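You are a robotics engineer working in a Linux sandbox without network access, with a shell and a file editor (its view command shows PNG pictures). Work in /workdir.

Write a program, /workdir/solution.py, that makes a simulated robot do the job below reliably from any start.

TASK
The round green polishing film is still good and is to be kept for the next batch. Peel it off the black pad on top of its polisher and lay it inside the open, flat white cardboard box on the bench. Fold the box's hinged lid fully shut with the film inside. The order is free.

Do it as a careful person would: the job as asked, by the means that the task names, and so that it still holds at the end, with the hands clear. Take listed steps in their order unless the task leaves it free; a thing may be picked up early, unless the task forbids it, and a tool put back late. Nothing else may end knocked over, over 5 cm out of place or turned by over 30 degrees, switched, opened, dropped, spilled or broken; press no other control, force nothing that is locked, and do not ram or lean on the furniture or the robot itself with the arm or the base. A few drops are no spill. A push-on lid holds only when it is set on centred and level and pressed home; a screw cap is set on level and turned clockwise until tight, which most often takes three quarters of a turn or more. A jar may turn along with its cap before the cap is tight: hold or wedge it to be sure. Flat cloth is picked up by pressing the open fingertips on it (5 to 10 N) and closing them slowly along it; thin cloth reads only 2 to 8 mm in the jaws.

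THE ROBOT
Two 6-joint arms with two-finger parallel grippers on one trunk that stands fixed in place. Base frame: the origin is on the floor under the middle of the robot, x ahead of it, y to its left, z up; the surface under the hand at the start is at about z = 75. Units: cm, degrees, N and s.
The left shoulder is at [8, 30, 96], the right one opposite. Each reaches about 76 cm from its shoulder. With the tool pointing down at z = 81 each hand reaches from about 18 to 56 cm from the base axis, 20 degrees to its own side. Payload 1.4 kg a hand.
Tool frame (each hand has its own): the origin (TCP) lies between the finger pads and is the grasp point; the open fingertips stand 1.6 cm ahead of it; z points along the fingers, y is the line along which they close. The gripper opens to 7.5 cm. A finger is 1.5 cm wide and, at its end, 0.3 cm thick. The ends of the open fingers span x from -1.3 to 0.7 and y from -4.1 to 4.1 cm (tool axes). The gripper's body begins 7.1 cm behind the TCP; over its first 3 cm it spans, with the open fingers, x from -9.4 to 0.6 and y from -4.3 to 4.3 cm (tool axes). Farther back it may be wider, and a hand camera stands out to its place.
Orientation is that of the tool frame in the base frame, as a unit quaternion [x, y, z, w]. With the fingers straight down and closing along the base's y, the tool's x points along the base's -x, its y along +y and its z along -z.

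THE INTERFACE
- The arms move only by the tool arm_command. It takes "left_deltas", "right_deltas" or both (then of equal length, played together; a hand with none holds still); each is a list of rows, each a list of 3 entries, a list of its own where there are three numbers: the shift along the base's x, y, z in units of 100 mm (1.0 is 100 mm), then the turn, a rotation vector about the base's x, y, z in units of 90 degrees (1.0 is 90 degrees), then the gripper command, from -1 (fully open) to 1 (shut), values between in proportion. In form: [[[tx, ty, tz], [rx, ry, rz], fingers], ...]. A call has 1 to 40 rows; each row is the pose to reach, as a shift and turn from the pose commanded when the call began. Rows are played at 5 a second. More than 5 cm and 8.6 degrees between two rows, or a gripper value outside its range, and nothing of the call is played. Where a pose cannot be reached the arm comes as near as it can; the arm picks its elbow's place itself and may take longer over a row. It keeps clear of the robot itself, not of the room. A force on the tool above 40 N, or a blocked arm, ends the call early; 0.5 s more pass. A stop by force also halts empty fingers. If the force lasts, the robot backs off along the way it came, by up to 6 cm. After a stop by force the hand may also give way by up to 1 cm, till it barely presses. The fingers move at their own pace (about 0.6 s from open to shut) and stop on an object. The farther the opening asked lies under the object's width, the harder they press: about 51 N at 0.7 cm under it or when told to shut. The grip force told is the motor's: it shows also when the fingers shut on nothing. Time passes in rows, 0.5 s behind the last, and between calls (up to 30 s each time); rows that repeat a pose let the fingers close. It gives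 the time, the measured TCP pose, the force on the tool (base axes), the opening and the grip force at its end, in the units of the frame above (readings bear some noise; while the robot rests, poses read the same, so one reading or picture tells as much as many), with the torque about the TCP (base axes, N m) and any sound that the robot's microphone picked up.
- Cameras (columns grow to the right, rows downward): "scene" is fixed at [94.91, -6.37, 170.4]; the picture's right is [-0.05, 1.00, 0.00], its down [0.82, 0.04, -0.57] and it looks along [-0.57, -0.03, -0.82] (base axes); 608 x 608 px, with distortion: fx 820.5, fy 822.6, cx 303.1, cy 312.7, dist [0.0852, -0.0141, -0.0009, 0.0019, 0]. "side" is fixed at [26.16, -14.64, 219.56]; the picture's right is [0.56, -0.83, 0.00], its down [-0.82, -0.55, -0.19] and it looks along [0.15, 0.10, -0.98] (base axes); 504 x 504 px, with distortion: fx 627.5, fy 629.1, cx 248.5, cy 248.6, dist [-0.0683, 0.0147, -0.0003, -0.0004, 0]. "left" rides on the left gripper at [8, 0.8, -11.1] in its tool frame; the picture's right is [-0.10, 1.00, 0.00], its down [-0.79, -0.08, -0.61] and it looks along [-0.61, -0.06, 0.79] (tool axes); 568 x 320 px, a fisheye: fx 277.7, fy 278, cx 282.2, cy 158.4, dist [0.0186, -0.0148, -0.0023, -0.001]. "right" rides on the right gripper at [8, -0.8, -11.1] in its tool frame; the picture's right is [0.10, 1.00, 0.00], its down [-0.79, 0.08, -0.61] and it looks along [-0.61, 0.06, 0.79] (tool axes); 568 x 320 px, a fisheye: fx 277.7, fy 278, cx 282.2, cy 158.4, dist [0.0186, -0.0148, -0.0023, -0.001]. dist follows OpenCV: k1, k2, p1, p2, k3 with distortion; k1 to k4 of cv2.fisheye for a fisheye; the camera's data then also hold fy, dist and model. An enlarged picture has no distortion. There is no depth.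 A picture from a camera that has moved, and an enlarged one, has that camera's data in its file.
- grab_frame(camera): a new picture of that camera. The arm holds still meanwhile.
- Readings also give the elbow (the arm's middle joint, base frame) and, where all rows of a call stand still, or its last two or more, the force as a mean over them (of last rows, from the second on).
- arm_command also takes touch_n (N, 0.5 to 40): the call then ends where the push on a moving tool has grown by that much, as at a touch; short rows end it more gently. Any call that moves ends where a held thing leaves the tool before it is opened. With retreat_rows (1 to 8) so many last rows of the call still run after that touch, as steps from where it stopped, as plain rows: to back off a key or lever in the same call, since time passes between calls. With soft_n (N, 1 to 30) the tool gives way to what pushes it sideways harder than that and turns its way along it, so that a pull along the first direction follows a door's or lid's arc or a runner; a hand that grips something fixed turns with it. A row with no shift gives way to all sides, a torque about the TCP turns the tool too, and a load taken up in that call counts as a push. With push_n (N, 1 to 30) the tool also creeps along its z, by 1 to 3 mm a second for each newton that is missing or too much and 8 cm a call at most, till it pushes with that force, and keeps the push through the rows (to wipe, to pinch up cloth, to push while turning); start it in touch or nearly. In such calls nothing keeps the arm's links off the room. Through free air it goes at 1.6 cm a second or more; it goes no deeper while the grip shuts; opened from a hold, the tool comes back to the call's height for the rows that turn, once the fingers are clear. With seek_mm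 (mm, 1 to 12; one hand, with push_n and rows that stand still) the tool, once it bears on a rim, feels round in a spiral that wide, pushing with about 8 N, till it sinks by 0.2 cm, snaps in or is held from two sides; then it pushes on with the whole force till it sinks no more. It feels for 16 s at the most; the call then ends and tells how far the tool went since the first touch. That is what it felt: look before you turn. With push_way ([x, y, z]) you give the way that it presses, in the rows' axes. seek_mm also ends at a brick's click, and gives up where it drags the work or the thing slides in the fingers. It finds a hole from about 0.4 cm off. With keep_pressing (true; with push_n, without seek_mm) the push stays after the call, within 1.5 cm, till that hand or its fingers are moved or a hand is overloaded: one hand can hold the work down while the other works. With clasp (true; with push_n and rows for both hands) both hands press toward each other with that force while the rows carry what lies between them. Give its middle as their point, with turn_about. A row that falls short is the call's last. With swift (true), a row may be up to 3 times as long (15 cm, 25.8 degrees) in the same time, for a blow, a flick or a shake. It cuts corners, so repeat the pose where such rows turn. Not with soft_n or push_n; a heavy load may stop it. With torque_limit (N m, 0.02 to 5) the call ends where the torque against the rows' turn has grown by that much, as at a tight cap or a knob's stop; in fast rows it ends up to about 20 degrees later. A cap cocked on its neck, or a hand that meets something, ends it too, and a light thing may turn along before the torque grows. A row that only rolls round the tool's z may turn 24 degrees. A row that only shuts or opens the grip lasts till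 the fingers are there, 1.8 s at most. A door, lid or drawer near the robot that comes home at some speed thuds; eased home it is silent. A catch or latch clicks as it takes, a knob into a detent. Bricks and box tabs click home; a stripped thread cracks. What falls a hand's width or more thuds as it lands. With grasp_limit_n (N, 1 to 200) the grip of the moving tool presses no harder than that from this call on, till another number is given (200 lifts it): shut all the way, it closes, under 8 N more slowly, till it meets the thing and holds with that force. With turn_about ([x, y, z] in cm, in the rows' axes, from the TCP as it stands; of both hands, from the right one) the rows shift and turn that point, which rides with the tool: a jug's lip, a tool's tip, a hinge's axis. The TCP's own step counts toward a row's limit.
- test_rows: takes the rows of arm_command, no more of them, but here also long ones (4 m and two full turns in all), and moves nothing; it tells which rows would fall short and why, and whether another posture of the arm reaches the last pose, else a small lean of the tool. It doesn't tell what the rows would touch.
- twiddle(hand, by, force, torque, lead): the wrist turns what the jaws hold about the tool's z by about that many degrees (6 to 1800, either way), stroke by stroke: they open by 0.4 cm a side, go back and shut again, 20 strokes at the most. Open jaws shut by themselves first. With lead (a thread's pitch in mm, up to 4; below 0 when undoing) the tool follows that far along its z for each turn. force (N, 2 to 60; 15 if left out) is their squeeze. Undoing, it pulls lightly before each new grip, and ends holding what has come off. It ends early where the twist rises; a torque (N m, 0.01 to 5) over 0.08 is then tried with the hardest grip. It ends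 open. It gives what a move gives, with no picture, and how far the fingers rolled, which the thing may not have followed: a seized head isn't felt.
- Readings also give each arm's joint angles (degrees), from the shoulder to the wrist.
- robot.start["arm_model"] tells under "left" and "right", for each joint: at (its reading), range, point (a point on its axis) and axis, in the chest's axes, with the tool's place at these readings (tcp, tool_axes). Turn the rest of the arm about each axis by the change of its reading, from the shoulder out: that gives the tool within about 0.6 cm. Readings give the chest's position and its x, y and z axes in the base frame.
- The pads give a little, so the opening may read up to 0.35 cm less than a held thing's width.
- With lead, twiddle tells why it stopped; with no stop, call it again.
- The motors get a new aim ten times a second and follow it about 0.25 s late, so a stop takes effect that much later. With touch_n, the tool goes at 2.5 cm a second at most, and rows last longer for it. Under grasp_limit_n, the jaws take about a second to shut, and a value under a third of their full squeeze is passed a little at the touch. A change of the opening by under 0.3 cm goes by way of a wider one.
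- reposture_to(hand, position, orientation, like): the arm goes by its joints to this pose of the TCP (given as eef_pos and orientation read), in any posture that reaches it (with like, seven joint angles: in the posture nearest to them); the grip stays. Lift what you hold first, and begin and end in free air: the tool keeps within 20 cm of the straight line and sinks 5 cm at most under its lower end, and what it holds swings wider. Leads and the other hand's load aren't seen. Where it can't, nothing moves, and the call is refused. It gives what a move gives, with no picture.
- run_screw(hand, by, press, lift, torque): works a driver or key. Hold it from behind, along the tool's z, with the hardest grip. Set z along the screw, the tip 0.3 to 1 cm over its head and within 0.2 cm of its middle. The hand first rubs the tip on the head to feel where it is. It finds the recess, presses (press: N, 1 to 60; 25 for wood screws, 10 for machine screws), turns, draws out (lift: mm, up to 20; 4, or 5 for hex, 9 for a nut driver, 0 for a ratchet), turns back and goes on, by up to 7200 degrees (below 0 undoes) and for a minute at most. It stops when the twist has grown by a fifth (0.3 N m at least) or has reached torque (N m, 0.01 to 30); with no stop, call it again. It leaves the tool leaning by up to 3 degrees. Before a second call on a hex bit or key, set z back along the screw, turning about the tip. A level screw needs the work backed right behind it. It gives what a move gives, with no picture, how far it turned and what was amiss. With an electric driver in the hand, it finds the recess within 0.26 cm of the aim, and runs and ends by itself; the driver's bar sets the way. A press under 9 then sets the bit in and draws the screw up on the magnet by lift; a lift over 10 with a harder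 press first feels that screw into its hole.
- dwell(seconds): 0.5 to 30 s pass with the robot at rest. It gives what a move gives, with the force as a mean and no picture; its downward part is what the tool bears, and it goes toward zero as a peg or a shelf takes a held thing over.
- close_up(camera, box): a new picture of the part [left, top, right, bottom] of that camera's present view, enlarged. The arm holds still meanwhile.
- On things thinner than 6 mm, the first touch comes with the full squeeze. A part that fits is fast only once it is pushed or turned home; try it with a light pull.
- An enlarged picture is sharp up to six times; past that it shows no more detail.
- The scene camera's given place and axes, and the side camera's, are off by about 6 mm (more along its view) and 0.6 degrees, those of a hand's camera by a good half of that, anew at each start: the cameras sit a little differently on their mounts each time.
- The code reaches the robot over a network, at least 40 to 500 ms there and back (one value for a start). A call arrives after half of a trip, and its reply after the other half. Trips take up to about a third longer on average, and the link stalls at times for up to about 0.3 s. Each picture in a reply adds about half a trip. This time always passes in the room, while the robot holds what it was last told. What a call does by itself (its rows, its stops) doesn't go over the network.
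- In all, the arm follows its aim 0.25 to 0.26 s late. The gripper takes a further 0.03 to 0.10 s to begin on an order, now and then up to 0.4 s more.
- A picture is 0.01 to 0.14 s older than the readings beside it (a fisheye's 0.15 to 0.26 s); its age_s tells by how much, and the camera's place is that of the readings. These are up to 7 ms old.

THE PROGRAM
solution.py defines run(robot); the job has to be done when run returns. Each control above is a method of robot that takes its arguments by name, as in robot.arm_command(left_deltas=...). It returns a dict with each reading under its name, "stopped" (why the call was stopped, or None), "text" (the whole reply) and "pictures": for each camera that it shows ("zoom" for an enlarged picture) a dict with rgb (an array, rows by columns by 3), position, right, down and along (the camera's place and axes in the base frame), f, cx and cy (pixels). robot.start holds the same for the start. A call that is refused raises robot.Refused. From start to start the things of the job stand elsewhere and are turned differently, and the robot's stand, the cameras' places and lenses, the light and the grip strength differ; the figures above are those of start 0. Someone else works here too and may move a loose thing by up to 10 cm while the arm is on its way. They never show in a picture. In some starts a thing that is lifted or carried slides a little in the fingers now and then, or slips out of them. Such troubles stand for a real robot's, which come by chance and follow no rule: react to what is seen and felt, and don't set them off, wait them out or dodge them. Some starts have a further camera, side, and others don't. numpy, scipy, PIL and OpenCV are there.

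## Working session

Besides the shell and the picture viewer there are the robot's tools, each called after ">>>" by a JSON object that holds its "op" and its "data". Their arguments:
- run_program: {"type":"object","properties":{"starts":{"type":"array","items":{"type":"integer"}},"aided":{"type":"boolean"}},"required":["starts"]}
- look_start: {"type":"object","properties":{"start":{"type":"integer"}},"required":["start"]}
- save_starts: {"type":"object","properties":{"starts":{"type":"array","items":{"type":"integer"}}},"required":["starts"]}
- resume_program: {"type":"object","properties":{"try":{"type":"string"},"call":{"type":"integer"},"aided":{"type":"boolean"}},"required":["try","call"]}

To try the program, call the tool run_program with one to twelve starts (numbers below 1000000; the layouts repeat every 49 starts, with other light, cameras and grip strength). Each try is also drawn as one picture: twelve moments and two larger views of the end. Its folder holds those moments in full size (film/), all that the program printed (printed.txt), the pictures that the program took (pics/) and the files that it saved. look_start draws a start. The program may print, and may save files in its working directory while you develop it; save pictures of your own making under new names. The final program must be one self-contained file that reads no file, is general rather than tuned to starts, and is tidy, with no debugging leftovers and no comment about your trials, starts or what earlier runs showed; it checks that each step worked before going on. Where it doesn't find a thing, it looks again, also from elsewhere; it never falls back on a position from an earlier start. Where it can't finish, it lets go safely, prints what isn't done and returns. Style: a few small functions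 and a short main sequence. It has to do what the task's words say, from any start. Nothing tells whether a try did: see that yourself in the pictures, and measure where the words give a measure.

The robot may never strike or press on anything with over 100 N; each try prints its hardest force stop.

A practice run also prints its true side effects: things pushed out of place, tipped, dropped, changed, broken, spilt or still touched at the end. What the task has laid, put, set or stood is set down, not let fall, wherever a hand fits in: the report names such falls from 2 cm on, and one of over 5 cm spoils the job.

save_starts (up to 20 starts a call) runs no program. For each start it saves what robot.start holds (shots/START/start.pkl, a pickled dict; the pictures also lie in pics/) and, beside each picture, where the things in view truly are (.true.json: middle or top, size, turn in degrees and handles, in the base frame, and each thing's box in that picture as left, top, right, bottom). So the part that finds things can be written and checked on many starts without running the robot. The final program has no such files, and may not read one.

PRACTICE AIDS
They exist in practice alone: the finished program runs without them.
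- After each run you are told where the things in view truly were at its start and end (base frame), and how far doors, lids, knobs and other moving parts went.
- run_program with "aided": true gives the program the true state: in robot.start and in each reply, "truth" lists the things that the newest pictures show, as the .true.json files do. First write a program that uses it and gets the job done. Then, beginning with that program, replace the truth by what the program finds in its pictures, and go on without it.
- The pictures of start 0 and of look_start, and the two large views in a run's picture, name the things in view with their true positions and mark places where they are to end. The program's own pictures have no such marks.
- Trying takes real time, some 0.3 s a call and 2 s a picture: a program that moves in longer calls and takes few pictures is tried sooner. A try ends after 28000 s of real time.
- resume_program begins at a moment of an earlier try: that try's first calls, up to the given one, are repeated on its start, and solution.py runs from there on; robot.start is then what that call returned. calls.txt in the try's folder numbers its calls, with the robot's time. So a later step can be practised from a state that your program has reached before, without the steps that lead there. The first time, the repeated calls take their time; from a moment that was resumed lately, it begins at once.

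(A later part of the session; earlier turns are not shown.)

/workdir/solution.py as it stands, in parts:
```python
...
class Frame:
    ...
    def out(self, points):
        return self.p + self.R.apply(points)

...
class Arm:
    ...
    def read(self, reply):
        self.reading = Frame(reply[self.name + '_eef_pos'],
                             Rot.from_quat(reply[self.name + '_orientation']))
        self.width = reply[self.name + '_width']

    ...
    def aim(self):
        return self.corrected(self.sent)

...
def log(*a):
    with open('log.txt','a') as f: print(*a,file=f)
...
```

>>> {"op": "run_program", "data": {"starts": [164,166,169,171,172,175]}}

```text
start 164: the program ran to its end; ended at 445 s after 184 calls; force stops 0; side effects: none; picture: runs/045_start164/film.png
truly, at the start (base frame, cm): polishing film middle [66.8, -6.9, 101.9]; lapping film box middle [38.4, -14.7, 75.7], turned 178.0 degrees; film box lid middle [38.1, -25.1, 82.7], turned to 118.6 degrees (shut 0.0, open 125.0); waste water tub middle [46.0, -38.5, 80.0], turned -90.0 degrees; short-tailed cable coil middle [32.4, 42.3, 76.1], turned -90.0 degrees; mains switch middle [48.9, -15.2, 78.5], turned to 12.0 degrees (shut -12.0, open 12.0); mains switch middle [48.4, 33.4, 78.5], turned to 12.0 degrees (shut -12.0, open 12.0); start key middle [50.9, -12.5, 87.0], slid to -0.0 (shut 0.0, open 0.1); start key middle [50.4, 36.2, 87.0], slid to -0.0 (shut 0.0, open 0.1); clear key middle [50.4, 38.4, 87.0], slid to -0.0 (shut 0.0, open 0.1); jog key middle [50.4, 40.6, 87.0], slid to -0.0 (shut 0.0, open 0.1); clear key middle [50.9, -10.3, 87.0], slid to -0.0 (shut 0.0, open 0.1); down key middle [50.4, 42.9, 87.0], slid to -0.0 (shut 0.0, open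 0.1); jog key middle [51.0, -8.0, 87.0], slid to -0.0 (shut 0.0, open 0.1); up key middle [50.4, 45.1, 87.0], slid to -0.0 (shut 0.0, open 0.1); front right clamp lever middle [56.9, -17.9, 104.3], turned to 0.0 degrees (shut 0.0, open 115.0)
truly, at the end (base frame, cm): polishing film middle [38.8, -14.2, 75.4]; lapping film box middle [38.8, -14.3, 75.7], turned 177.0 degrees; film box lid middle [38.8, -14.2, 76.5], turned to -0.0 degrees (shut 0.0, open 125.0); front right clamp lever middle [56.9, -17.9, 104.3], turned to 0.0 degrees (shut 0.0, open 115.0); start key middle [50.9, -12.5, 87.0], slid to -0.0 (shut 0.0, open 0.1); clear key middle [50.9, -10.3, 87.0], slid to -0.0 (shut 0.0, open 0.1); jog key middle [51.0, -8.0, 87.0], slid to -0.0 (shut 0.0, open 0.1); down key middle [51.0, -5.8, 87.0], slid to -0.0 (shut 0.0, open 0.1); up key middle [51.0, -3.5, 87.0], slid to -0.0 (shut 0.0, open 0.1); mains switch middle [48.9, -15.2, 78.5], turned to 12.0 degrees (shut -12.0, open 12.0); platen crank middle [66.1, -7.2, 100.0], turned to -0.0 degrees (shut 0.0, open 360.0); mode key middle [51.1, -1.3, 87.0], slid to -0.0 (shut 0.0, open 0.1); rubber polishing pad middle [66.8, -7.0, 101.6], turned -90.0 degrees; platen middle [66.8, -6.9, 100.8], turned to 0.0 degrees (shut 0.0, open 360.0); front left clamp lever middle [56.4, 3.6, 104.3], turned to 0.0 degrees (shut 0.0, open 115.0); waste water tub middle [46.0, -38.5, 80.0], turned -90.0 degrees
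truly, parts that move: film box lid turns from 0 (shut) to 125 (open) degrees: 118.6 at the start, -0 to 118.8 on the way, -0 at the end; mains switch turns from -12 (shut) to 12 (open) degrees: 12 at the start, 12 to 12 on the way, 12 at the end; mains switch turns from -12 (shut) to 12 (open) degrees: 12 at the start, 12 to 12 on the way, 12 at the end; start key slides from 0 (shut) to 1 (open) mm: -0 at the start, -0 to -0 on the way, -0 at the end; clear key slides from 0 (shut) to 1 (open) mm: -0 at the start, -0 to -0 on the way, -0 at the end; jog key slides from 0 (shut) to 1 (open) mm: -0 at the start, -0 to -0 on the way, -0 at the end; down key slides from 0 (shut) to 1 (open) mm: -0 at the start, -0 to -0 on the way, -0 at the end; up key slides from 0 (shut) to 1 (open) mm: -0 at the start, -0 to -0 on the way, -0 at the end
Done: the film lies in the box and the lid is shut.

start 166: the program ran to its end; ended at 435 s after 201 calls; force stops 0; side effects: none; picture: runs/045_start166/film.png
truly, at the start (base frame, cm): polishing film middle [74.1, -27.4, 101.9]; lapping film box middle [58.7, -1.4, 75.7], turned 33.0 degrees; film box lid middle [52.6, 7.8, 82.3], turned to 125.0 degrees (shut 0.0, open 125.0); waste water tub middle [37.1, -35.0, 80.0], turned -135.0 degrees; mains switch middle [55.6, -20.6, 78.5], turned to 12.0 degrees (shut -12.0, open 12.0); start key middle [59.0, -20.1, 87.0], slid to -0.0 (shut 0.0, open 0.1); clear key middle [60.6, -18.5, 87.0], slid to -0.0 (shut 0.0, open 0.1); bottle cap middle [39.2, -54.1, 90.2], turned -115.0 degrees; water bottle middle [39.2, -54.1, 82.8], turned -115.0 degrees; front right clamp lever middle [59.4, -28.1, 104.3], turned to 0.0 degrees (shut 0.0, open 115.0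); lint-free wipe middle [53.8, -47.1, 75.1]; jog key middle [62.2, -17.0, 87.0], slid to -0.0 (shut 0.0, open 0.1); down key middle [63.8, -15.4, 87.0], slid to -0.0 (shut 0.0, open 0.1); up key middle [65.4, -13.8, 87.0], slid to -0.0 (shut 0.0, open 0.1); mode key middle [67.0, -12.3, 87.0], slid to -0.0 (shut 0.0, open 0.1); second fibre polisher middle [71.7, -25.3, 91.2], turned -136.0 degrees
truly, at the end (base frame, cm): polishing film middle [58.9, -1.1, 75.4]; lapping film box middle [58.7, -1.4, 75.7], turned 33.0 degrees; film box lid middle [58.8, -1.5, 76.5], turned to -0.0 degrees (shut 0.0, open 125.0); waste water tub middle [37.1, -35.0, 80.0], turned -135.0 degrees; bottle cap middle [39.2, -54.1, 90.2], turned -115.0 degrees; front right clamp lever middle [59.4, -28.1, 104.3], turned to 0.0 degrees (shut 0.0, open 115.0); bottle cap middle [76.4, -3.3, 90.2], turned -115.0 degrees; water bottle middle [39.2, -54.1, 82.8], turned -115.0 degrees; mode key middle [67.0, -12.3, 87.0], slid to -0.0 (shut 0.0, open 0.1); up key middle [65.4, -13.8, 87.0], slid to -0.0 (shut 0.0, open 0.1); front left clamp lever middle [74.3, -12.6, 104.3], turned to 0.0 degrees (shut 0.0, open 115.0); down key middle [63.8, -15.4, 87.0], slid to -0.0 (shut 0.0, open 0.1); jog key middle [62.2, -17.0, 87.0], slid to -0.0 (shut 0.0, open 0.1); clear key middle [60.6, -18.5, 87.0], slid to -0.0 (shut 0.0, open 0.1); start key middle [59.0, -20.1, 87.0], slid to -0.0 (shut 0.0, open 0.1); water bottle middle [76.4, -3.3, 82.8], turned -115.0 degrees
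truly, parts that move: film box lid turns from 0 (shut) to 125 (open) degrees: 125 at the start, -0 to 125 on the way, -0 at the end; mains switch turns from -12 (shut) to 12 (open) degrees: 12 at the start, 12 to 12 on the way, 12 at the end; start key slides from 0 (shut) to 1 (open) mm: -0 at the start, -0 to -0 on the way, -0 at the end; clear key slides from 0 (shut) to 1 (open) mm: -0 at the start, -0 to -0 on the way, -0 at the end; front right clamp lever turns from 0 (shut) to 115 (open) degrees: 0 at the start, 0 to 0 on the way, 0 at the end; jog key slides from 0 (shut) to 1 (open) mm: -0 at the start, -0 to -0 on the way, -0 at the end; down key slides from 0 (shut) to 1 (open) mm: -0 at the start, -0 to -0 on the way, -0 at the end; up key slides from 0 (shut) to 1 (open) mm: -0 at the start, -0 to -0 on the way, -0 at the end
Done: the film lies in the box and the lid is shut.

start 169: the program ran to its end; ended at 298 s after 143 calls; force stops 0; side effects: none; picture: runs/045_start169/film.png
truly, at the start (base frame, cm): polishing film middle [60.0, -48.6, 101.9]; lapping film box middle [42.6, -24.3, 75.7], turned 51.0 degrees; film box lid middle [33.9, -17.4, 82.3], turned to 125.0 degrees (shut 0.0, open 125.0); jog key middle [48.0, -38.2, 87.0], slid to -0.0 (shut 0.0, open 0.1); clear key middle [46.4, -39.7, 87.0], slid to -0.0 (shut 0.0, open 0.1); down key middle [49.7, -36.6, 87.0], slid to -0.0 (shut 0.0, open 0.1); start key middle [44.8, -41.3, 87.0], slid to -0.0 (shut 0.0, open 0.1); up key middle [51.3, -35.1, 87.0], slid to -0.0 (shut 0.0, open 0.1); mode key middle [52.9, -33.5, 87.0], slid to -0.0 (shut 0.0, open 0.1); mains switch middle [41.5, -41.8, 78.5], turned to 12.0 degrees (shut -12.0, open 12.0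); bottle cap middle [62.2, -24.5, 90.2], turned -115.0 degrees; water bottle middle [62.2, -24.5, 82.8], turned -115.0 degrees; second fibre polisher middle [57.6, -46.5, 91.2], turned -136.0 degrees; front right clamp lever middle [45.3, -49.3, 104.3], turned to 0.0 degrees (shut 0.0, open 115.0); front left clamp lever middle [60.1, -33.8, 104.3], turned to 0.0 degrees (shut 0.0, open 115.0); platen crank middle [59.3, -48.3, 100.0], turned to 0.0 degrees (shut 0.0, open 360.0)
truly, at the end (base frame, cm): polishing film middle [42.8, -24.5, 75.4]; lapping film box middle [42.6, -24.4, 75.7], turned 51.0 degrees; film box lid middle [42.7, -24.4, 76.5], turned to -0.0 degrees (shut 0.0, open 125.0); front left clamp lever middle [60.1, -33.8, 104.3], turned to 0.0 degrees (shut 0.0, open 115.0); front right clamp lever middle [45.3, -49.3, 104.3], turned to 0.0 degrees (shut 0.0, open 115.0); down key middle [49.7, -36.6, 87.0], slid to -0.0 (shut 0.0, open 0.1); jog key middle [48.0, -38.2, 87.0], slid to -0.0 (shut 0.0, open 0.1); up key middle [51.3, -35.1, 87.0], slid to -0.0 (shut 0.0, open 0.1); clear key middle [46.4, -39.7, 87.0], slid to -0.0 (shut 0.0, open 0.1); mode key middle [52.9, -33.5, 87.0], slid to -0.0 (shut 0.0, open 0.1); start key middle [44.8, -41.3, 87.0], slid to -0.0 (shut 0.0, open 0.1); rubber polishing pad middle [60.0, -48.6, 101.6], turned -135.0 degrees; platen middle [60.0, -48.6, 100.8], turned to -0.0 degrees (shut 0.0, open 360.0); bottle cap middle [62.2, -24.5, 90.2], turned -115.0 degrees; second fibre polisher middle [57.6, -46.5, 91.2], turned -136.0 degrees; mains switch middle [41.5, -41.8, 78.5], turned to 12.0 degrees (shut -12.0, open 12.0)
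truly, parts that move: film box lid turns from 0 (shut) to 125 (open) degrees: 125 at the start, -0 to 125 on the way, -0 at the end; jog key slides from 0 (shut) to 1 (open) mm: -0 at the start, -0 to -0 on the way, -0 at the end; clear key slides from 0 (shut) to 1 (open) mm: -0 at the start, -0 to -0 on the way, -0 at the end; down key slides from 0 (shut) to 1 (open) mm: -0 at the start, -0 to -0 on the way, -0 at the end; start key slides from 0 (shut) to 1 (open) mm: -0 at the start, -0 to -0 on the way, -0 at the end; up key slides from 0 (shut) to 1 (open) mm: -0 at the start, -0 to -0 on the way, -0 at the end; mode key slides from 0 (shut) to 1 (open) mm: -0 at the start, -0 to -0 on the way, -0 at the end; mains switch turns from -12 (shut) to 12 (open) degrees: 12 at the start, 12 to 12 on the way, 12 at the end
Done: the film lies in the box and the lid is shut.

start 171: the program ran to its end; ended at 496 s after 216 calls; force stops 0; side effects: none; picture: runs/045_start171/film.png
truly, at the start (base frame, cm): polishing film middle [76.9, 17.6, 101.9]; lapping film box middle [53.5, -1.3, 75.7], turned -167.0 degrees; film box lid middle [55.9, -12.1, 82.3], turned to 125.0 degrees (shut 0.0, open 125.0); bottle cap middle [52.8, 19.8, 90.2], turned -25.0 degrees; water bottle middle [52.8, 19.8, 82.8], turned -25.0 degrees; masking tape roll middle [47.4, 29.5, 76.0], turned -15.0 degrees; rubber polishing pad middle [60.2, 38.5, 81.5], turned -48.0 degrees; rubber polishing pad middle [60.5, 38.1, 81.5], turned -48.0 degrees; rubber polishing pad middle [60.9, 37.7, 81.5], turned -48.0 degrees; rubber polishing pad middle [61.3, 37.3, 81.5], turned -48.0 degrees; rubber polishing pad middle [61.7, 36.9, 81.5], turned -48.0 degrees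; start key middle [34.8, 36.4, 87.0], slid to -0.0 (shut 0.0, open 0.1); mains switch middle [35.4, 33.1, 78.5], turned to 12.0 degrees (shut -12.0, open 12.0); clear plastic tub middle [63.6, 34.6, 78.7], turned -48.0 degrees; clear key middle [33.2, 38.0, 87.0], slid to -0.0 (shut 0.0, open 0.1); clear plastic bag middle [67.5, 30.6, 82.4]
truly, at the end (base frame, cm): polishing film middle [53.8, -1.2, 75.4]; lapping film box middle [53.5, -1.2, 75.7], turned -167.0 degrees; film box lid middle [53.4, -1.1, 76.5], turned to -0.0 degrees (shut 0.0, open 125.0); front right clamp lever middle [40.5, 36.9, 104.3], turned to 112.0 degrees (shut 0.0, open 115.0); front left clamp lever middle [28.3, 49.6, 104.3], turned to 115.0 degrees (shut 0.0, open 115.0); jog key middle [31.6, 39.6, 87.0], slid to -0.0 (shut 0.0, open 0.1); down key middle [30.1, 41.2, 87.0], slid to -0.0 (shut 0.0, open 0.1); clear key middle [33.2, 38.0, 87.0], slid to -0.0 (shut 0.0, open 0.1); up key middle [28.5, 42.8, 87.0], slid to -0.0 (shut 0.0, open 0.1); start key middle [34.8, 36.4, 87.0], slid to -0.0 (shut 0.0, open 0.1); polishing film middle [41.9, 51.7, 101.9]; rubber polishing pad middle [41.9, 51.7, 101.6], turned -45.0 degrees; platen middle [41.9, 51.7, 100.8], turned to 0.0 degrees (shut 0.0, open 360.0); mains switch middle [35.4, 33.1, 78.5], turned to 12.0 degrees (shut -12.0, open 12.0); first fibre polisher middle [39.9, 49.2, 91.2], turned -45.0 degrees; short-tailed cable coil middle [17.7, 28.0, 76.1], turned -45.0 degrees
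truly, parts that move: film box lid turns from 0 (shut) to 125 (open) degrees: 125 at the start, -0 to 125 on the way, -0 at the end; start key slides from 0 (shut) to 1 (open) mm: -0 at the start, -0 to -0 on the way, -0 at the end; mains switch turns from -12 (shut) to 12 (open) degrees: 12 at the start, 12 to 12 on the way, 12 at the end; clear key slides from 0 (shut) to 1 (open) mm: -0 at the start, -0 to -0 on the way, -0 at the end; front right clamp lever turns from 0 (shut) to 115 (open) degrees: 112 at the start, 0 to 112 on the way, 112 at the end; jog key slides from 0 (shut) to 1 (open) mm: -0 at the start, -0 to -0 on the way, -0 at the end; down key slides from 0 (shut) to 1 (open) mm: -0 at the start, -0 to -0 on the way, -0 at the end; up key slides from 0 (shut) to 1 (open) mm: -0 at the start, -0 to -0 on the way, -0 at the end
Done: the film lies in the box and the lid is shut.

start 172: the program ran to its end; ended at 49 s after 25 calls; force stops 0; side effects: none; picture: runs/045_start172/film.png
truly, at the start (base frame, cm): polishing film middle [71.8, -6.9, 101.9]; lapping film box middle [44.3, -2.2, 75.7], turned -6.0 degrees; film box lid middle [45.5, 8.8, 82.3], turned to 125.0 degrees (shut 0.0, open 125.0); start key middle [55.4, 36.2, 87.0], slid to -0.0 (shut 0.0, open 0.1); waste water tub middle [51.0, -38.5, 80.0], turned -90.0 degrees; mains switch middle [53.4, 33.4, 78.5], turned to 12.0 degrees (shut -12.0, open 12.0); short-tailed cable coil middle [37.4, 42.3, 76.1], turned -90.0 degrees; clear key middle [55.4, 38.4, 87.0], slid to -0.0 (shut 0.0, open 0.1); up key middle [55.4, 45.1, 87.0], slid to -0.0 (shut 0.0, open 0.1); mains switch middle [53.9, -15.2, 78.5], turned to 12.0 degrees (shut -12.0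, open 12.0); mode key middle [55.4, 47.4, 87.0], slid to -0.0 (shut 0.0, open 0.1); start key middle [55.9, -12.5, 87.0], slid to -0.0 (shut 0.0, open 0.1); masking tape roll middle [59.4, 22.3, 76.0], turned -60.0 degrees; bottle cap middle [56.3, 11.7, 90.2], turned -70.0 degrees; front right clamp lever middle [59.7, 32.4, 104.3], turned to 112.0 degrees (shut 0.0, open 115.0); water bottle middle [56.3, 11.7, 82.8], turned -70.0 degrees
truly, at the end (base frame, cm): polishing film middle [71.8, -6.9, 101.9]; lapping film box middle [44.3, -2.2, 75.7], turned -6.0 degrees; film box lid middle [45.5, 8.8, 82.3], turned to 125.0 degrees (shut 0.0, open 125.0); front right clamp lever middle [61.9, -17.9, 104.3], turned to 0.0 degrees (shut 0.0, open 115.0); front left clamp lever middle [61.4, 3.6, 104.3], turned to 0.0 degrees (shut 0.0, open 115.0); rubber polishing pad middle [71.8, -6.9, 101.6], turned -90.0 degrees; platen crank middle [71.1, -7.2, 100.0], turned to 0.0 degrees (shut 0.0, open 360.0); platen middle [71.8, -6.9, 100.8], turned to -0.0 degrees (shut 0.0, open 360.0); back right clamp lever middle [80.1, -18.1, 104.3], turned to 0.0 degrees (shut 0.0, open 115.0); start key middle [55.9, -12.5, 87.0], slid to -0.0 (shut 0.0, open 0.1); clear key middle [55.9, -10.3, 87.0], slid to -0.0 (shut 0.0, open 0.1); jog key middle [56.0, -8.0, 87.0], slid to -0.0 (shut 0.0, open 0.1); down key middle [56.0, -5.8, 87.0], slid to -0.0 (shut 0.0, open 0.1); up key middle [56.0, -3.5, 87.0], slid to -0.0 (shut 0.0, open 0.1); mode key middle [56.1, -1.3, 87.0], slid to -0.0 (shut 0.0, open 0.1); second fibre polisher middle [68.6, -7.2, 91.2], turned -91.0 degrees
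truly, parts that move: film box lid turns from 0 (shut) to 125 (open) degrees: 125 at the start, 125 to 125 on the way, 125 at the end; start key slides from 0 (shut) to 1 (open) mm: -0 at the start, -0 to -0 on the way, -0 at the end; mains switch turns from -12 (shut) to 12 (open) degrees: 12 at the start, 12 to 12 on the way, 12 at the end; clear key slides from 0 (shut) to 1 (open) mm: -0 at the start, -0 to -0 on the way, -0 at the end; up key slides from 0 (shut) to 1 (open) mm: -0 at the start, -0 to -0 on the way, -0 at the end; mains switch turns from -12 (shut) to 12 (open) degrees: 12 at the start, 12 to 12 on the way, 12 at the end; mode key slides from 0 (shut) to 1 (open) mm: -0 at the start, -0 to -0 on the way, -0 at the end; front right clamp lever turns from 0 (shut) to 115 (open) degrees: 112 at the start, 0 to 112 on the way, 0 at the end
<run_path>.GiveUp: there is no room for the hand

start 175: the program ran to its end; ended at 122 s after 57 calls; force stops 0; side effects: none; picture: runs/045_start175/film.png
truly, at the start (base frame, cm): polishing film middle [71.8, 3.1, 101.9]; lapping film box middle [42.3, 12.4, 75.7], turned 4.0 degrees; film box lid middle [41.5, 23.4, 82.3], turned to 125.0 degrees (shut 0.0, open 125.0); waste water tub middle [51.0, -28.5, 80.0], turned -90.0 degrees; short-tailed cable coil middle [37.4, 52.3, 76.1], turned -90.0 degrees; bottle cap middle [56.3, 21.7, 90.2], turned -70.0 degrees; water bottle middle [56.3, 21.7, 82.8], turned -70.0 degrees; mains switch middle [53.4, 43.4, 78.5], turned to 12.0 degrees (shut -12.0, open 12.0); bottle cap middle [66.0, -40.5, 90.2], turned -70.0 degrees; water bottle middle [66.0, -40.5, 82.8], turned -70.0 degrees; start key middle [55.4, 46.2, 87.0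], slid to -0.0 (shut 0.0, open 0.1); mains switch middle [53.9, -5.2, 78.5], turned to 12.0 degrees (shut -12.0, open 12.0); clear key middle [55.4, 48.4, 87.0], slid to -0.0 (shut 0.0, open 0.1); masking tape roll middle [59.4, 32.3, 76.0], turned -60.0 degrees; start key middle [55.9, -2.5, 87.0], slid to -0.0 (shut 0.0, open 0.1); jog key middle [55.4, 50.6, 87.0], slid to -0.0 (shut 0.0, open 0.1)
truly, at the end (base frame, cm): polishing film middle [75.0, 0.3, 101.9]; lapping film box middle [42.3, 12.4, 75.7], turned 4.0 degrees; film box lid middle [41.5, 23.4, 82.3], turned to 125.0 degrees (shut 0.0, open 125.0); front left clamp lever middle [61.4, 13.6, 104.3], turned to 0.0 degrees (shut 0.0, open 115.0); rubber polishing pad middle [71.8, 3.0, 101.6], turned -90.0 degrees; front right clamp lever middle [61.9, -7.9, 104.3], turned to 0.0 degrees (shut 0.0, open 115.0); platen middle [71.8, 3.1, 100.8], turned to 0.0 degrees (shut 0.0, open 360.0); bottle cap middle [56.3, 21.7, 90.2], turned -70.0 degrees; back left clamp lever middle [80.8, 13.4, 104.3], turned to 0.0 degrees (shut 0.0, open 115.0); mode key middle [56.1, 8.7, 87.0], slid to -0.0 (shut 0.0, open 0.1); up key middle [56.0, 6.5, 87.0], slid to -0.0 (shut 0.0, open 0.1); down key middle [56.0, 4.2, 87.0], slid to -0.0 (shut 0.0, open 0.1); jog key middle [56.0, 2.0, 87.0], slid to -0.0 (shut 0.0, open 0.1); clear key middle [55.9, -0.3, 87.0], slid to -0.0 (shut 0.0, open 0.1); start key middle [55.9, -2.5, 87.0], slid to -0.0 (shut 0.0, open 0.1); second fibre polisher middle [68.6, 2.8, 91.2], turned -91.0 degrees
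truly, parts that move: film box lid turns from 0 (shut) to 125 (open) degrees: 125 at the start, 125 to 125 on the way, 125 at the end; mains switch turns from -12 (shut) to 12 (open) degrees: 12 at the start, 12 to 12 on the way, 12 at the end; start key slides from 0 (shut) to 1 (open) mm: -0 at the start, -0 to -0 on the way, -0 at the end; mains switch turns from -12 (shut) to 12 (open) degrees: 12 at the start, 12 to 12 on the way, 12 at the end; clear key slides from 0 (shut) to 1 (open) mm: -0 at the start, -0 to -0 on the way, -0 at the end; jog key slides from 0 (shut) to 1 (open) mm: -0 at the start, -0 to -0 on the way, -0 at the end; mains switch turns from -12 (shut) to 12 (open) degrees: 12 at the start, 12 to 12 on the way, 12 at the end; front right clamp lever turns from 0 (shut) to 115 (open) degrees: 0 at the start, 0 to 112 on the way, 0 at the end
<run_path>.GiveUp: there is no room for the hand
```

```bash
cd /workdir/runs; for d in 045_*; do echo == $d; grep -E "TEST|find_pad ->|find_tray|calibrate ->|sight_film|peel_film ->|choose|line .* in |offsets" $d/log.txt | awk '/peel_film ->/{print;exit}{print}' | sed -E 's/ +/ /g; s/yaw [^ ]+ //; s/heading.*//; s/File.*line/line/' | awk '/TEST restart/{f=1} f||/line|TEST|calibrate/{print}' | cut -c1-110; done
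```

```text
== 045_start164
 #22 calibrate -> <[ 67.24 -6.7 101.95] tilt [0. 0.]> 
TEST goal 1 [ 69.46 -10.73 101.95] [ 67.24 -6.7 101.95]
TEST restart; film was at [ 2.4 -3.04 -0.08]
 #70 find_pad -> <[ 69.47 -10.16 101.9 ] tilt [0. 0.]> 
 offsets [-0. 0.1 -0.1 -1. -0.1 0.2]
 #83 sight_film -> <[ 69.69 -11.78 100.96] tilt [ 1.9 -0.8]> 
 #85 find_tray -> [66.79 -8.27 97.56] 
 offsets [-1.7 -0.7 -0.5 -3. 1. -1. ]
 #85 calibrate -> <[ 69.19 -10.11 101.81] tilt [0. 0.]> 
 #88 sight_film -> <[ 71.08 -13.72 101.95] tilt [ 0.1 -0. ]> 
 choose pen 1.16 reach 7.5 clear 2.9 
 #101 sight_film -> <[ 68.52 -12.92 102. ] tilt [-0.4 0.5]> 
 choose pen 0.69 reach 7.7 clear 3.0 
 #116 sight_film -> <[ 66.34 -11.96 101.98] tilt [-0.5 0.6]> 
 choose pen 0.26 reach 8.1 clear 2.9 
 #129 sight_film -> <[ 65.09 -11.06 102. ] tilt [-0.8 0.5]> 
 choose pen 0.00 reach 8.3 clear 2.3 
 #133 sight_film -> <[ 65.05 -11.2 101.71] tilt [-0.4 -0.2]> 
 #140 peel_film -> [ 65.05 -11.2 101.71] [-0.01 -1.51 6.25] 
== 045_start166
 #30 calibrate -> <[ 74.33 -27.75 101.98] tilt [0. 0.]> 
TEST goal 0 [ 75.44 -32.21 101.98] [ 74.33 -27.75 101.98]
TEST restart; film was at [ 1.4 -3.34 -0.03]
TEST overview from before the move
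 offsets [ 0. 0.1 -0.1 0.2 -0.4 0.3]
 #100 sight_film -> <[ 76.09 -31.31 102.23] tilt [-0.5 0.2]> 
 #102 find_tray -> [ 73.79 -27.22 98.83] 
 offsets [-0.3 0.2 -0.2 0.8 -0.8 0.5]
 #102 calibrate -> <[ 74.31 -27.75 102.01] tilt [0. 0.]> 
 #105 sight_film -> <[ 75.88 -31.41 102.01] tilt [-0. -0.1]> 
 choose pen 2.02 reach 3.4 clear 3.0 
 #117 sight_film -> <[ 73.75 -31.07 101.97] tilt [-0.4 0.2]> 
 choose pen 0.51 reach 2.2 clear 2.0 
 #128 sight_film -> <[ 71.34 -30.72 102.03] tilt [-0.9 -0.1]> 
 choose pen 1.50 reach 6.3 clear 2.2 
 #132 sight_film -> <[ 71.15 -30.47 102. ] tilt [-0.9 0. ]> 
 #139 peel_film -> [ 71.15 -30.47 102. ] [0.06 1.38 6.3 ] 
== 045_start169
 #22 calibrate -> <[ 60.17 -48.7 102. ] tilt [0. 0.]> 
TEST goal 2 [ 63.43 -51.95 102. ] [ 60.17 -48.7 102. ]
TEST restart; film was at [ 2.99 -2.87 0.06]
TEST overview from before the move
 offsets [-0. -0.3 0.1 1. 0.5 -0.5]
 #52 sight_film -> <[ 63.01 -51.66 102.6 ] tilt [-2. -2.]> 
 #54 find_tray -> [ 59.1 -48.78 99.2 ] 
 offsets [ 0.1 -1.4 -1. 1.5 -0. -3.5]
 #54 calibrate -> <[ 60.23 -48.74 102.33] tilt [0. 0.]> 
 #57 sight_film -> <[ 63.5 -51.26 102.44] tilt [-0.1 -0.1]> 
 choose pen 1.32 reach 8.4 clear 3.1 
 #70 sight_film -> <[ 60.49 -48.77 102.4 ] tilt [-0.6 0.3]> 
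 choose pen 0.52 reach 8.6 clear 3.3 
 #82 sight_film -> <[ 57.36 -46.4 102.31] tilt [-1.1 0.7]> 
 choose pen 0.00 reach 10.2 clear 2.0 
 #86 sight_film -> <[ 57.21 -46.22 102.02] tilt [-1.2 0.4]> 
 #93 peel_film -> [ 57.21 -46.22 102.02] [-0.01 -1.27 6.25] 
== 045_start171
 #22 calibrate -> <[ 77.18 16.92 102.23] tilt [0. 0.]> 
TEST goal 1 [ 75.91 12.5 102.23] [ 77.18 16.92 102.23]
TEST restart; film was at [-0.64 -3.78 0.09]
 #59 find_pad -> <[ 77.19 13.14 101.9 ] tilt [0. 0.]> 
 offsets [-0. -0.1 0.1 0.2 -0.3 0.2]
 #72 sight_film -> <[ 77.82 14.3 102. ] tilt [-0.6 1.6]> 
 #74 find_tray -> [76.53 18.19 98.6 ] 
 offsets [-3.3 -1.3 -1.3 0.6 1.8 2.9]
 #74 calibrate -> <[ 76.58 13.49 101.77] tilt [0. 0.]> 
 #77 sight_film -> <[ 77.15 8.85 101.82] tilt [-0.3 0.1]> 
 choose pen 1.88 reach 1.4 clear 1.6 
 #88 sight_film -> <[ 74.14 12.86 101.78] tilt [-0.3 0.6]> 
 choose pen 1.40 reach 3.5 clear 2.7 
 #99 sight_film -> <[ 73.92 13.36 101.79] tilt [-0.3 0.6]> 
 choose pen 1.04 reach 3.3 clear 2.3 
 #110 sight_film -> <[ 73.53 14.3 101.77] tilt [-0.5 0.8]> 
 choose pen 1.14 reach 3.5 clear 3.0 
 #122 sight_film -> <[ 73.44 14.63 101.76] tilt [-0.6 0.9]> 
 choose pen 1.20 reach 3.6 clear 3.3 
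 #133 sight_film -> <[ 73.56 14.75 101.77] tilt [-0.7 0.9]> 
 choose pen 0.53 reach 3.3 clear 2.4 
 #144 sight_film -> <[ 73.22 15.55 101.67] tilt [-0.9 1.3]> 
 choose pen 1.50 reach 6.1 clear 1.6 
 #148 sight_film -> <[ 73.38 15.81 101.36] tilt [-0.8 0.9]> 
 #155 peel_film -> [ 73.38 15.81 101.36] [ 0.07 -1.89 6.02] 
== 045_start172
 #22 calibrate -> <[ 71.87 -7.7 101.78] tilt [0. 0.]> 
TEST goal 2 [ 76.47 -7.81 101.78] [ 71.87 -7.7 101.78]
 line 993, in run
 line 1016, in _run
 line 985, in choose
 line 374, in choose
== 045_start175
 #22 calibrate -> <[ 71.41 3.35 101.87] tilt [0. 0.]> 
TEST goal 1 [ 73.68 -0.65 101.87] [ 71.41 3.35 101.87]
 line 993, in run
 line 1016, in _run
 line 985, in choose
 line 374, in choose
```

```bash
cd /workdir/runs; grep -E "slide_film:" 045_start171/log.txt | sed -n 8,60p | sed -E 's/ +/ /g; s/dR.*F/F/; s/ cl .*//; s/slide_film://' | grep -vE "^#[0-9]+ (671|672|677) " | cut -c1-100 | head -50; grep -n "arm.press(lead)" 045_start171/solution.py
```

```text
#85 667 l t 196.3 cmd [ 69.25 18.98 110.68] lag [ 0.31 -0.09 -0.69] F [12.9 0.8 2.6]
#89 661 l t 208.5 cmd [ 67.06 22.92 110.93] lag [-0.23 -0.1 0.28] F [-12.3 -2. -5.2]
#90 662 l t 211.4 cmd [ 71.94 17.9 104.43] lag [-0.36 0.1 0.32] F [-8.1 0.6 -2.3]
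#91 663 l t 213.1 cmd [ 71.94 17.9 103.23] lag [-0.1 0.04 0.51] F [1. 0.5 2.5]
#92 664+ l t 214.3 cmd [ 71.94 17.9 102.43] lag [-0.07 0.12 0.42] F [-1.8 0.7 1.1]
#93 664+ l t 215.5 cmd [ 71.94 17.9 101.55] lag [0.25 0.02 1.23] F [ 4.9 -0.7 2.6]
#94 665 l t 217.3 cmd [ 71.51 19.62 101.55] lag [ 0.44 -0.93 1.25] F [ 8.6 -2. 2.1]
#95 666 l t 219.8 cmd [ 71.6 19.28 105.93] lag [-0.21 -0.23 0.66] F [-8.6 0.5 -2.5]
#96 667 l t 222.0 cmd [ 67.06 22.92 110.93] lag [ 0.37 -0.2 -0.44] F [11.9 0.7 3.9]
#100 661 l t 233.0 cmd [ 67.21 22.28 110.93] lag [-0.39 -0.1 0.04] F [-6.2 -0.8 -2.6]
#101 662 l t 235.9 cmd [ 72.09 17.25 104.43] lag [-0.27 0.24 0.36] F [-1.5 -0.1 1. ]
#102 663 l t 237.6 cmd [ 72.09 17.25 103.23] lag [-0.11 0.12 0.44] F [2.5 0.4 1.5]
#103 664+ l t 238.8 cmd [ 72.09 17.25 102.37] lag [0.02 0.13 0.54] F [8.7 0.1 2.3]
#104 664+ l t 240.0 cmd [ 72.09 17.25 101.6 ] lag [0.31 0.07 1.18] F [5.7 0. 3.9]
#105 665 l t 242.4 cmd [ 71.57 19.6 101.6 ] lag [ 0.39 -0.99 1.18] F [ 8.2 -1.6 2.3]
#106 666 l t 244.9 cmd [ 71.67 19.13 105.93] lag [-0.19 -0.23 0.62] F [-7.7 0.4 -2.1]
#107 667 l t 247.2 cmd [ 67.21 22.28 110.93] lag [ 0.35 -0.17 -0.44] F [8.6 0.6 2.7]
#111 661 l t 258.1 cmd [ 67.02 23.25 110.93] lag [-0.36 -0.08 0.14] F [-7.9 -0.3 -3.5]
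#112 662 l t 261.0 cmd [ 71.9 18.23 104.43] lag [-0.35 0.09 0.19] F [-10. 0.8 -2.5]
#113 663 l t 262.6 cmd [ 71.9 18.23 103.23] lag [-0.14 0.04 0.54] F [1. 0.2 1.4]
#114 664+ l t 263.8 cmd [ 71.9 18.23 102.47] lag [-0.09 0.06 0.57] F [ 2.3 -0.1 2.6]
#115 664+ l t 265.0 cmd [ 71.9 18.23 101.74] lag [0.23 0.08 1.03] F [1.7 0.1 3.7]
#116 664+ l t 265.8 cmd [ 71.9 18.23 101.47] lag [0.29 0.01 1.28] F [5.3 1.1 3.4]
#117 665 l t 267.4 cmd [ 71.67 19.7 101.47] lag [ 0.48 -0.89 1.29] F [ 7.4 -1.2 3.9]
#118 666 l t 269.8 cmd [ 71.72 19.41 105.93] lag [-0.16 -0.18 0.77] F [-9.1 -0.1 -2.4]
#119 667 l t 272.1 cmd [ 67.02 23.25 110.93] lag [ 0.36 -0.16 -0.52] F [ 9.5 -0.2 4.4]
#123 661 l t 283.0 cmd [ 66.98 23.59 110.93] lag [-0.34 -0.15 0.62] F [-1.8 -0.6 1.5]
#124 662 l t 285.9 cmd [ 71.86 18.57 104.43] lag [-0.27 0.14 0.24] F [-10.7 -0.2 -2.1]
#125 663 l t 287.5 cmd [ 71.86 18.57 103.23] lag [-0.08 0.08 0.5 ] F [ 2.1 -0.5 3.1]
#126 664+ l t 288.8 cmd [ 71.86 18.57 102.43] lag [-0.02 0.1 0.4 ] F [-2.5 -0.4 1.1]
#127 664+ l t 290.2 cmd [ 71.86 18.57 101.53] lag [0.29 0.01 1.25] F [7.4 0.4 3.8]
#128 665 l t 291.6 cmd [ 71.7 19.72 101.53] lag [ 0.5 -0.68 1.26] F [10.4 -0.6 1.2]
#129 666 l t 294.0 cmd [ 71.73 19.49 105.93] lag [-0.23 -0.26 0.54] F [-11.3 -0.6 -3.8]
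#130 667 l t 296.5 cmd [ 66.98 23.59 110.93] lag [ 0.38 -0.14 -0.46] F [9.6 0.1 4.5]
#134 661 l t 307.4 cmd [ 67.17 22.4 110.93] lag [-0.29 -0.13 0.08] F [-3.3 -1.2 -1.1]
#135 662 l t 310.4 cmd [ 72.05 17.38 104.43] lag [-0.24 0.25 0.21] F [-11. 0.4 -3.3]
#136 663 l t 312.0 cmd [ 72.05 17.38 103.23] lag [-0.08 0.15 0.44] F [3.2 0.3 1.4]
#137 664+ l t 313.6 cmd [ 72.05 17.38 102.07] lag [0.08 0.14 0.76] F [3. 0.4 2.5]
#138 664+ l t 314.8 cmd [ 72.05 17.38 101.22] lag [0.43 0.1 1.54] F [7.6 0.4 3.7]
#139 665 l t 317.0 cmd [ 71.6 19.66 101.22] lag [ 0.49 -1.09 1.52] F [ 7.9 -1.3 3.1]
#140 666 l t 319.6 cmd [ 71.69 19.2 105.93] lag [-0.14 -0.17 0.6 ] F [-9.2 0.8 -3.1]
#141 667 l t 321.9 cmd [ 67.17 22.4 110.93] lag [ 0.4 -0.22 -0.46] F [5.7 0. 1.1]
664:        arm.press(lead)
```

```bash
cd /workdir/runs; python3 - <<'E'
import glob,re,numpy as np
A=lambda s:np.array(s.split(),float)
for d in sorted(glob.glob('03[128]_*')+glob.glob('04[05]_*')):
    src=open(d+'/solution.py').read().split('\n'); L=open(d+'/log.txt').read().split('\n'); out=[]; pad=None; pend=None
    for l in L:
        m=re.search(r'calibrate -> <\[([^\]]*)\]',l)
        if m: pad=A(m[1])
        m=re.search(r'sight_film -> <\[([^\]]*)\]',l)
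        if m:
            if pend: out.append(pend+' f%.1f'%np.linalg.norm((A(m[1])-film)[:2])); pend=None
            film=A(m[1])
        m=re.match(r'#\d+ slide_film:(\d+)\+? . t \S+ cmd \[([^\]]*)\] lag \[([^\]]*)\]',l)
        if m:
            line=src[int(m[1])-1]; p=A(m[2])+A(m[3])
            if 'press' in line: p0=p; z0=A(m[3])[2]
            if 'arm.aim.shifted' in line: pend='[%.1f z%.1f>%.1f'%(np.linalg.norm((p-p0)[:2]),z0,A(m[3])[2])
    if len(out)>1: print(d[-12:],' '.join(out))
E
```

```text
031_start79 [3.1 z1.3>1.3 f2.6 [2.3 z1.3>1.3 f2.1
031_start86 [3.1 z1.3>1.2 f2.3 [2.4 z1.2>1.2 f2.3
031_start90 [3.1 z1.3>1.3 f2.2 [2.6 z1.3>1.2 f2.2
032_start106 [3.0 z1.3>1.1 f2.2 [2.3 z1.2>1.1 f1.9
032_start124 [2.9 z1.1>1.2 f2.4 [2.2 z1.3>1.2 f1.7
038_start113 [3.0 z1.3>1.2 f2.2 [2.4 z1.2>1.2 f2.4
038_start114 [2.8 z1.2>1.2 f2.4 [2.1 z1.3>1.3 f1.9
038_start134 [3.2 z1.2>1.2 f2.4 [2.3 z1.3>1.3 f2.1
038_start141 [1.7 z1.3>1.3 f0.8 [1.9 z1.2>1.2 f1.0 [1.6 z1.2>1.2 f1.3 [1.3 z1.2>1.2 f1.0
040_start111 [1.7 z1.2>1.1 f1.4 [1.7 z1.4>1.3 f1.8
040_start114 [2.9 z1.3>1.2 f2.4 [2.2 z1.2>1.2 f1.8
040_start117 [2.9 z1.1>0.9 f2.6 [2.0 z1.3>1.3 f1.8
040_start122 [2.2 z1.2>0.4 f0.9 [2.1 z1.3>1.0 f5.7
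040_start144 [2.8 z1.2>0.4 f2.4 [2.1 z1.2>1.2 f2.0
040_start163 [2.8 z1.3>1.3 f2.5 [2.1 z1.2>1.2 f1.8
045_start164 [3.0 z1.2>1.1 f2.7 [2.7 z1.3>1.3 f2.4 [1.8 z1.2>1.2 f1.5
045_start166 [2.1 z1.2>1.2 f2.2 [2.4 z1.3>1.2 f2.4
045_start169 [4.3 z1.3>1.4 f3.9 [4.1 z1.2>1.3 f3.9
045_start171 [5.5 z1.2>1.3 f5.0 [0.8 z1.2>1.2 f0.5 [1.4 z1.2>1.2 f1.0 [0.6 z1.3>1.3 f0.3 [0.5 z1.2>1.3 f0.2 [1.2 z1.5>1.5 f0.9
```

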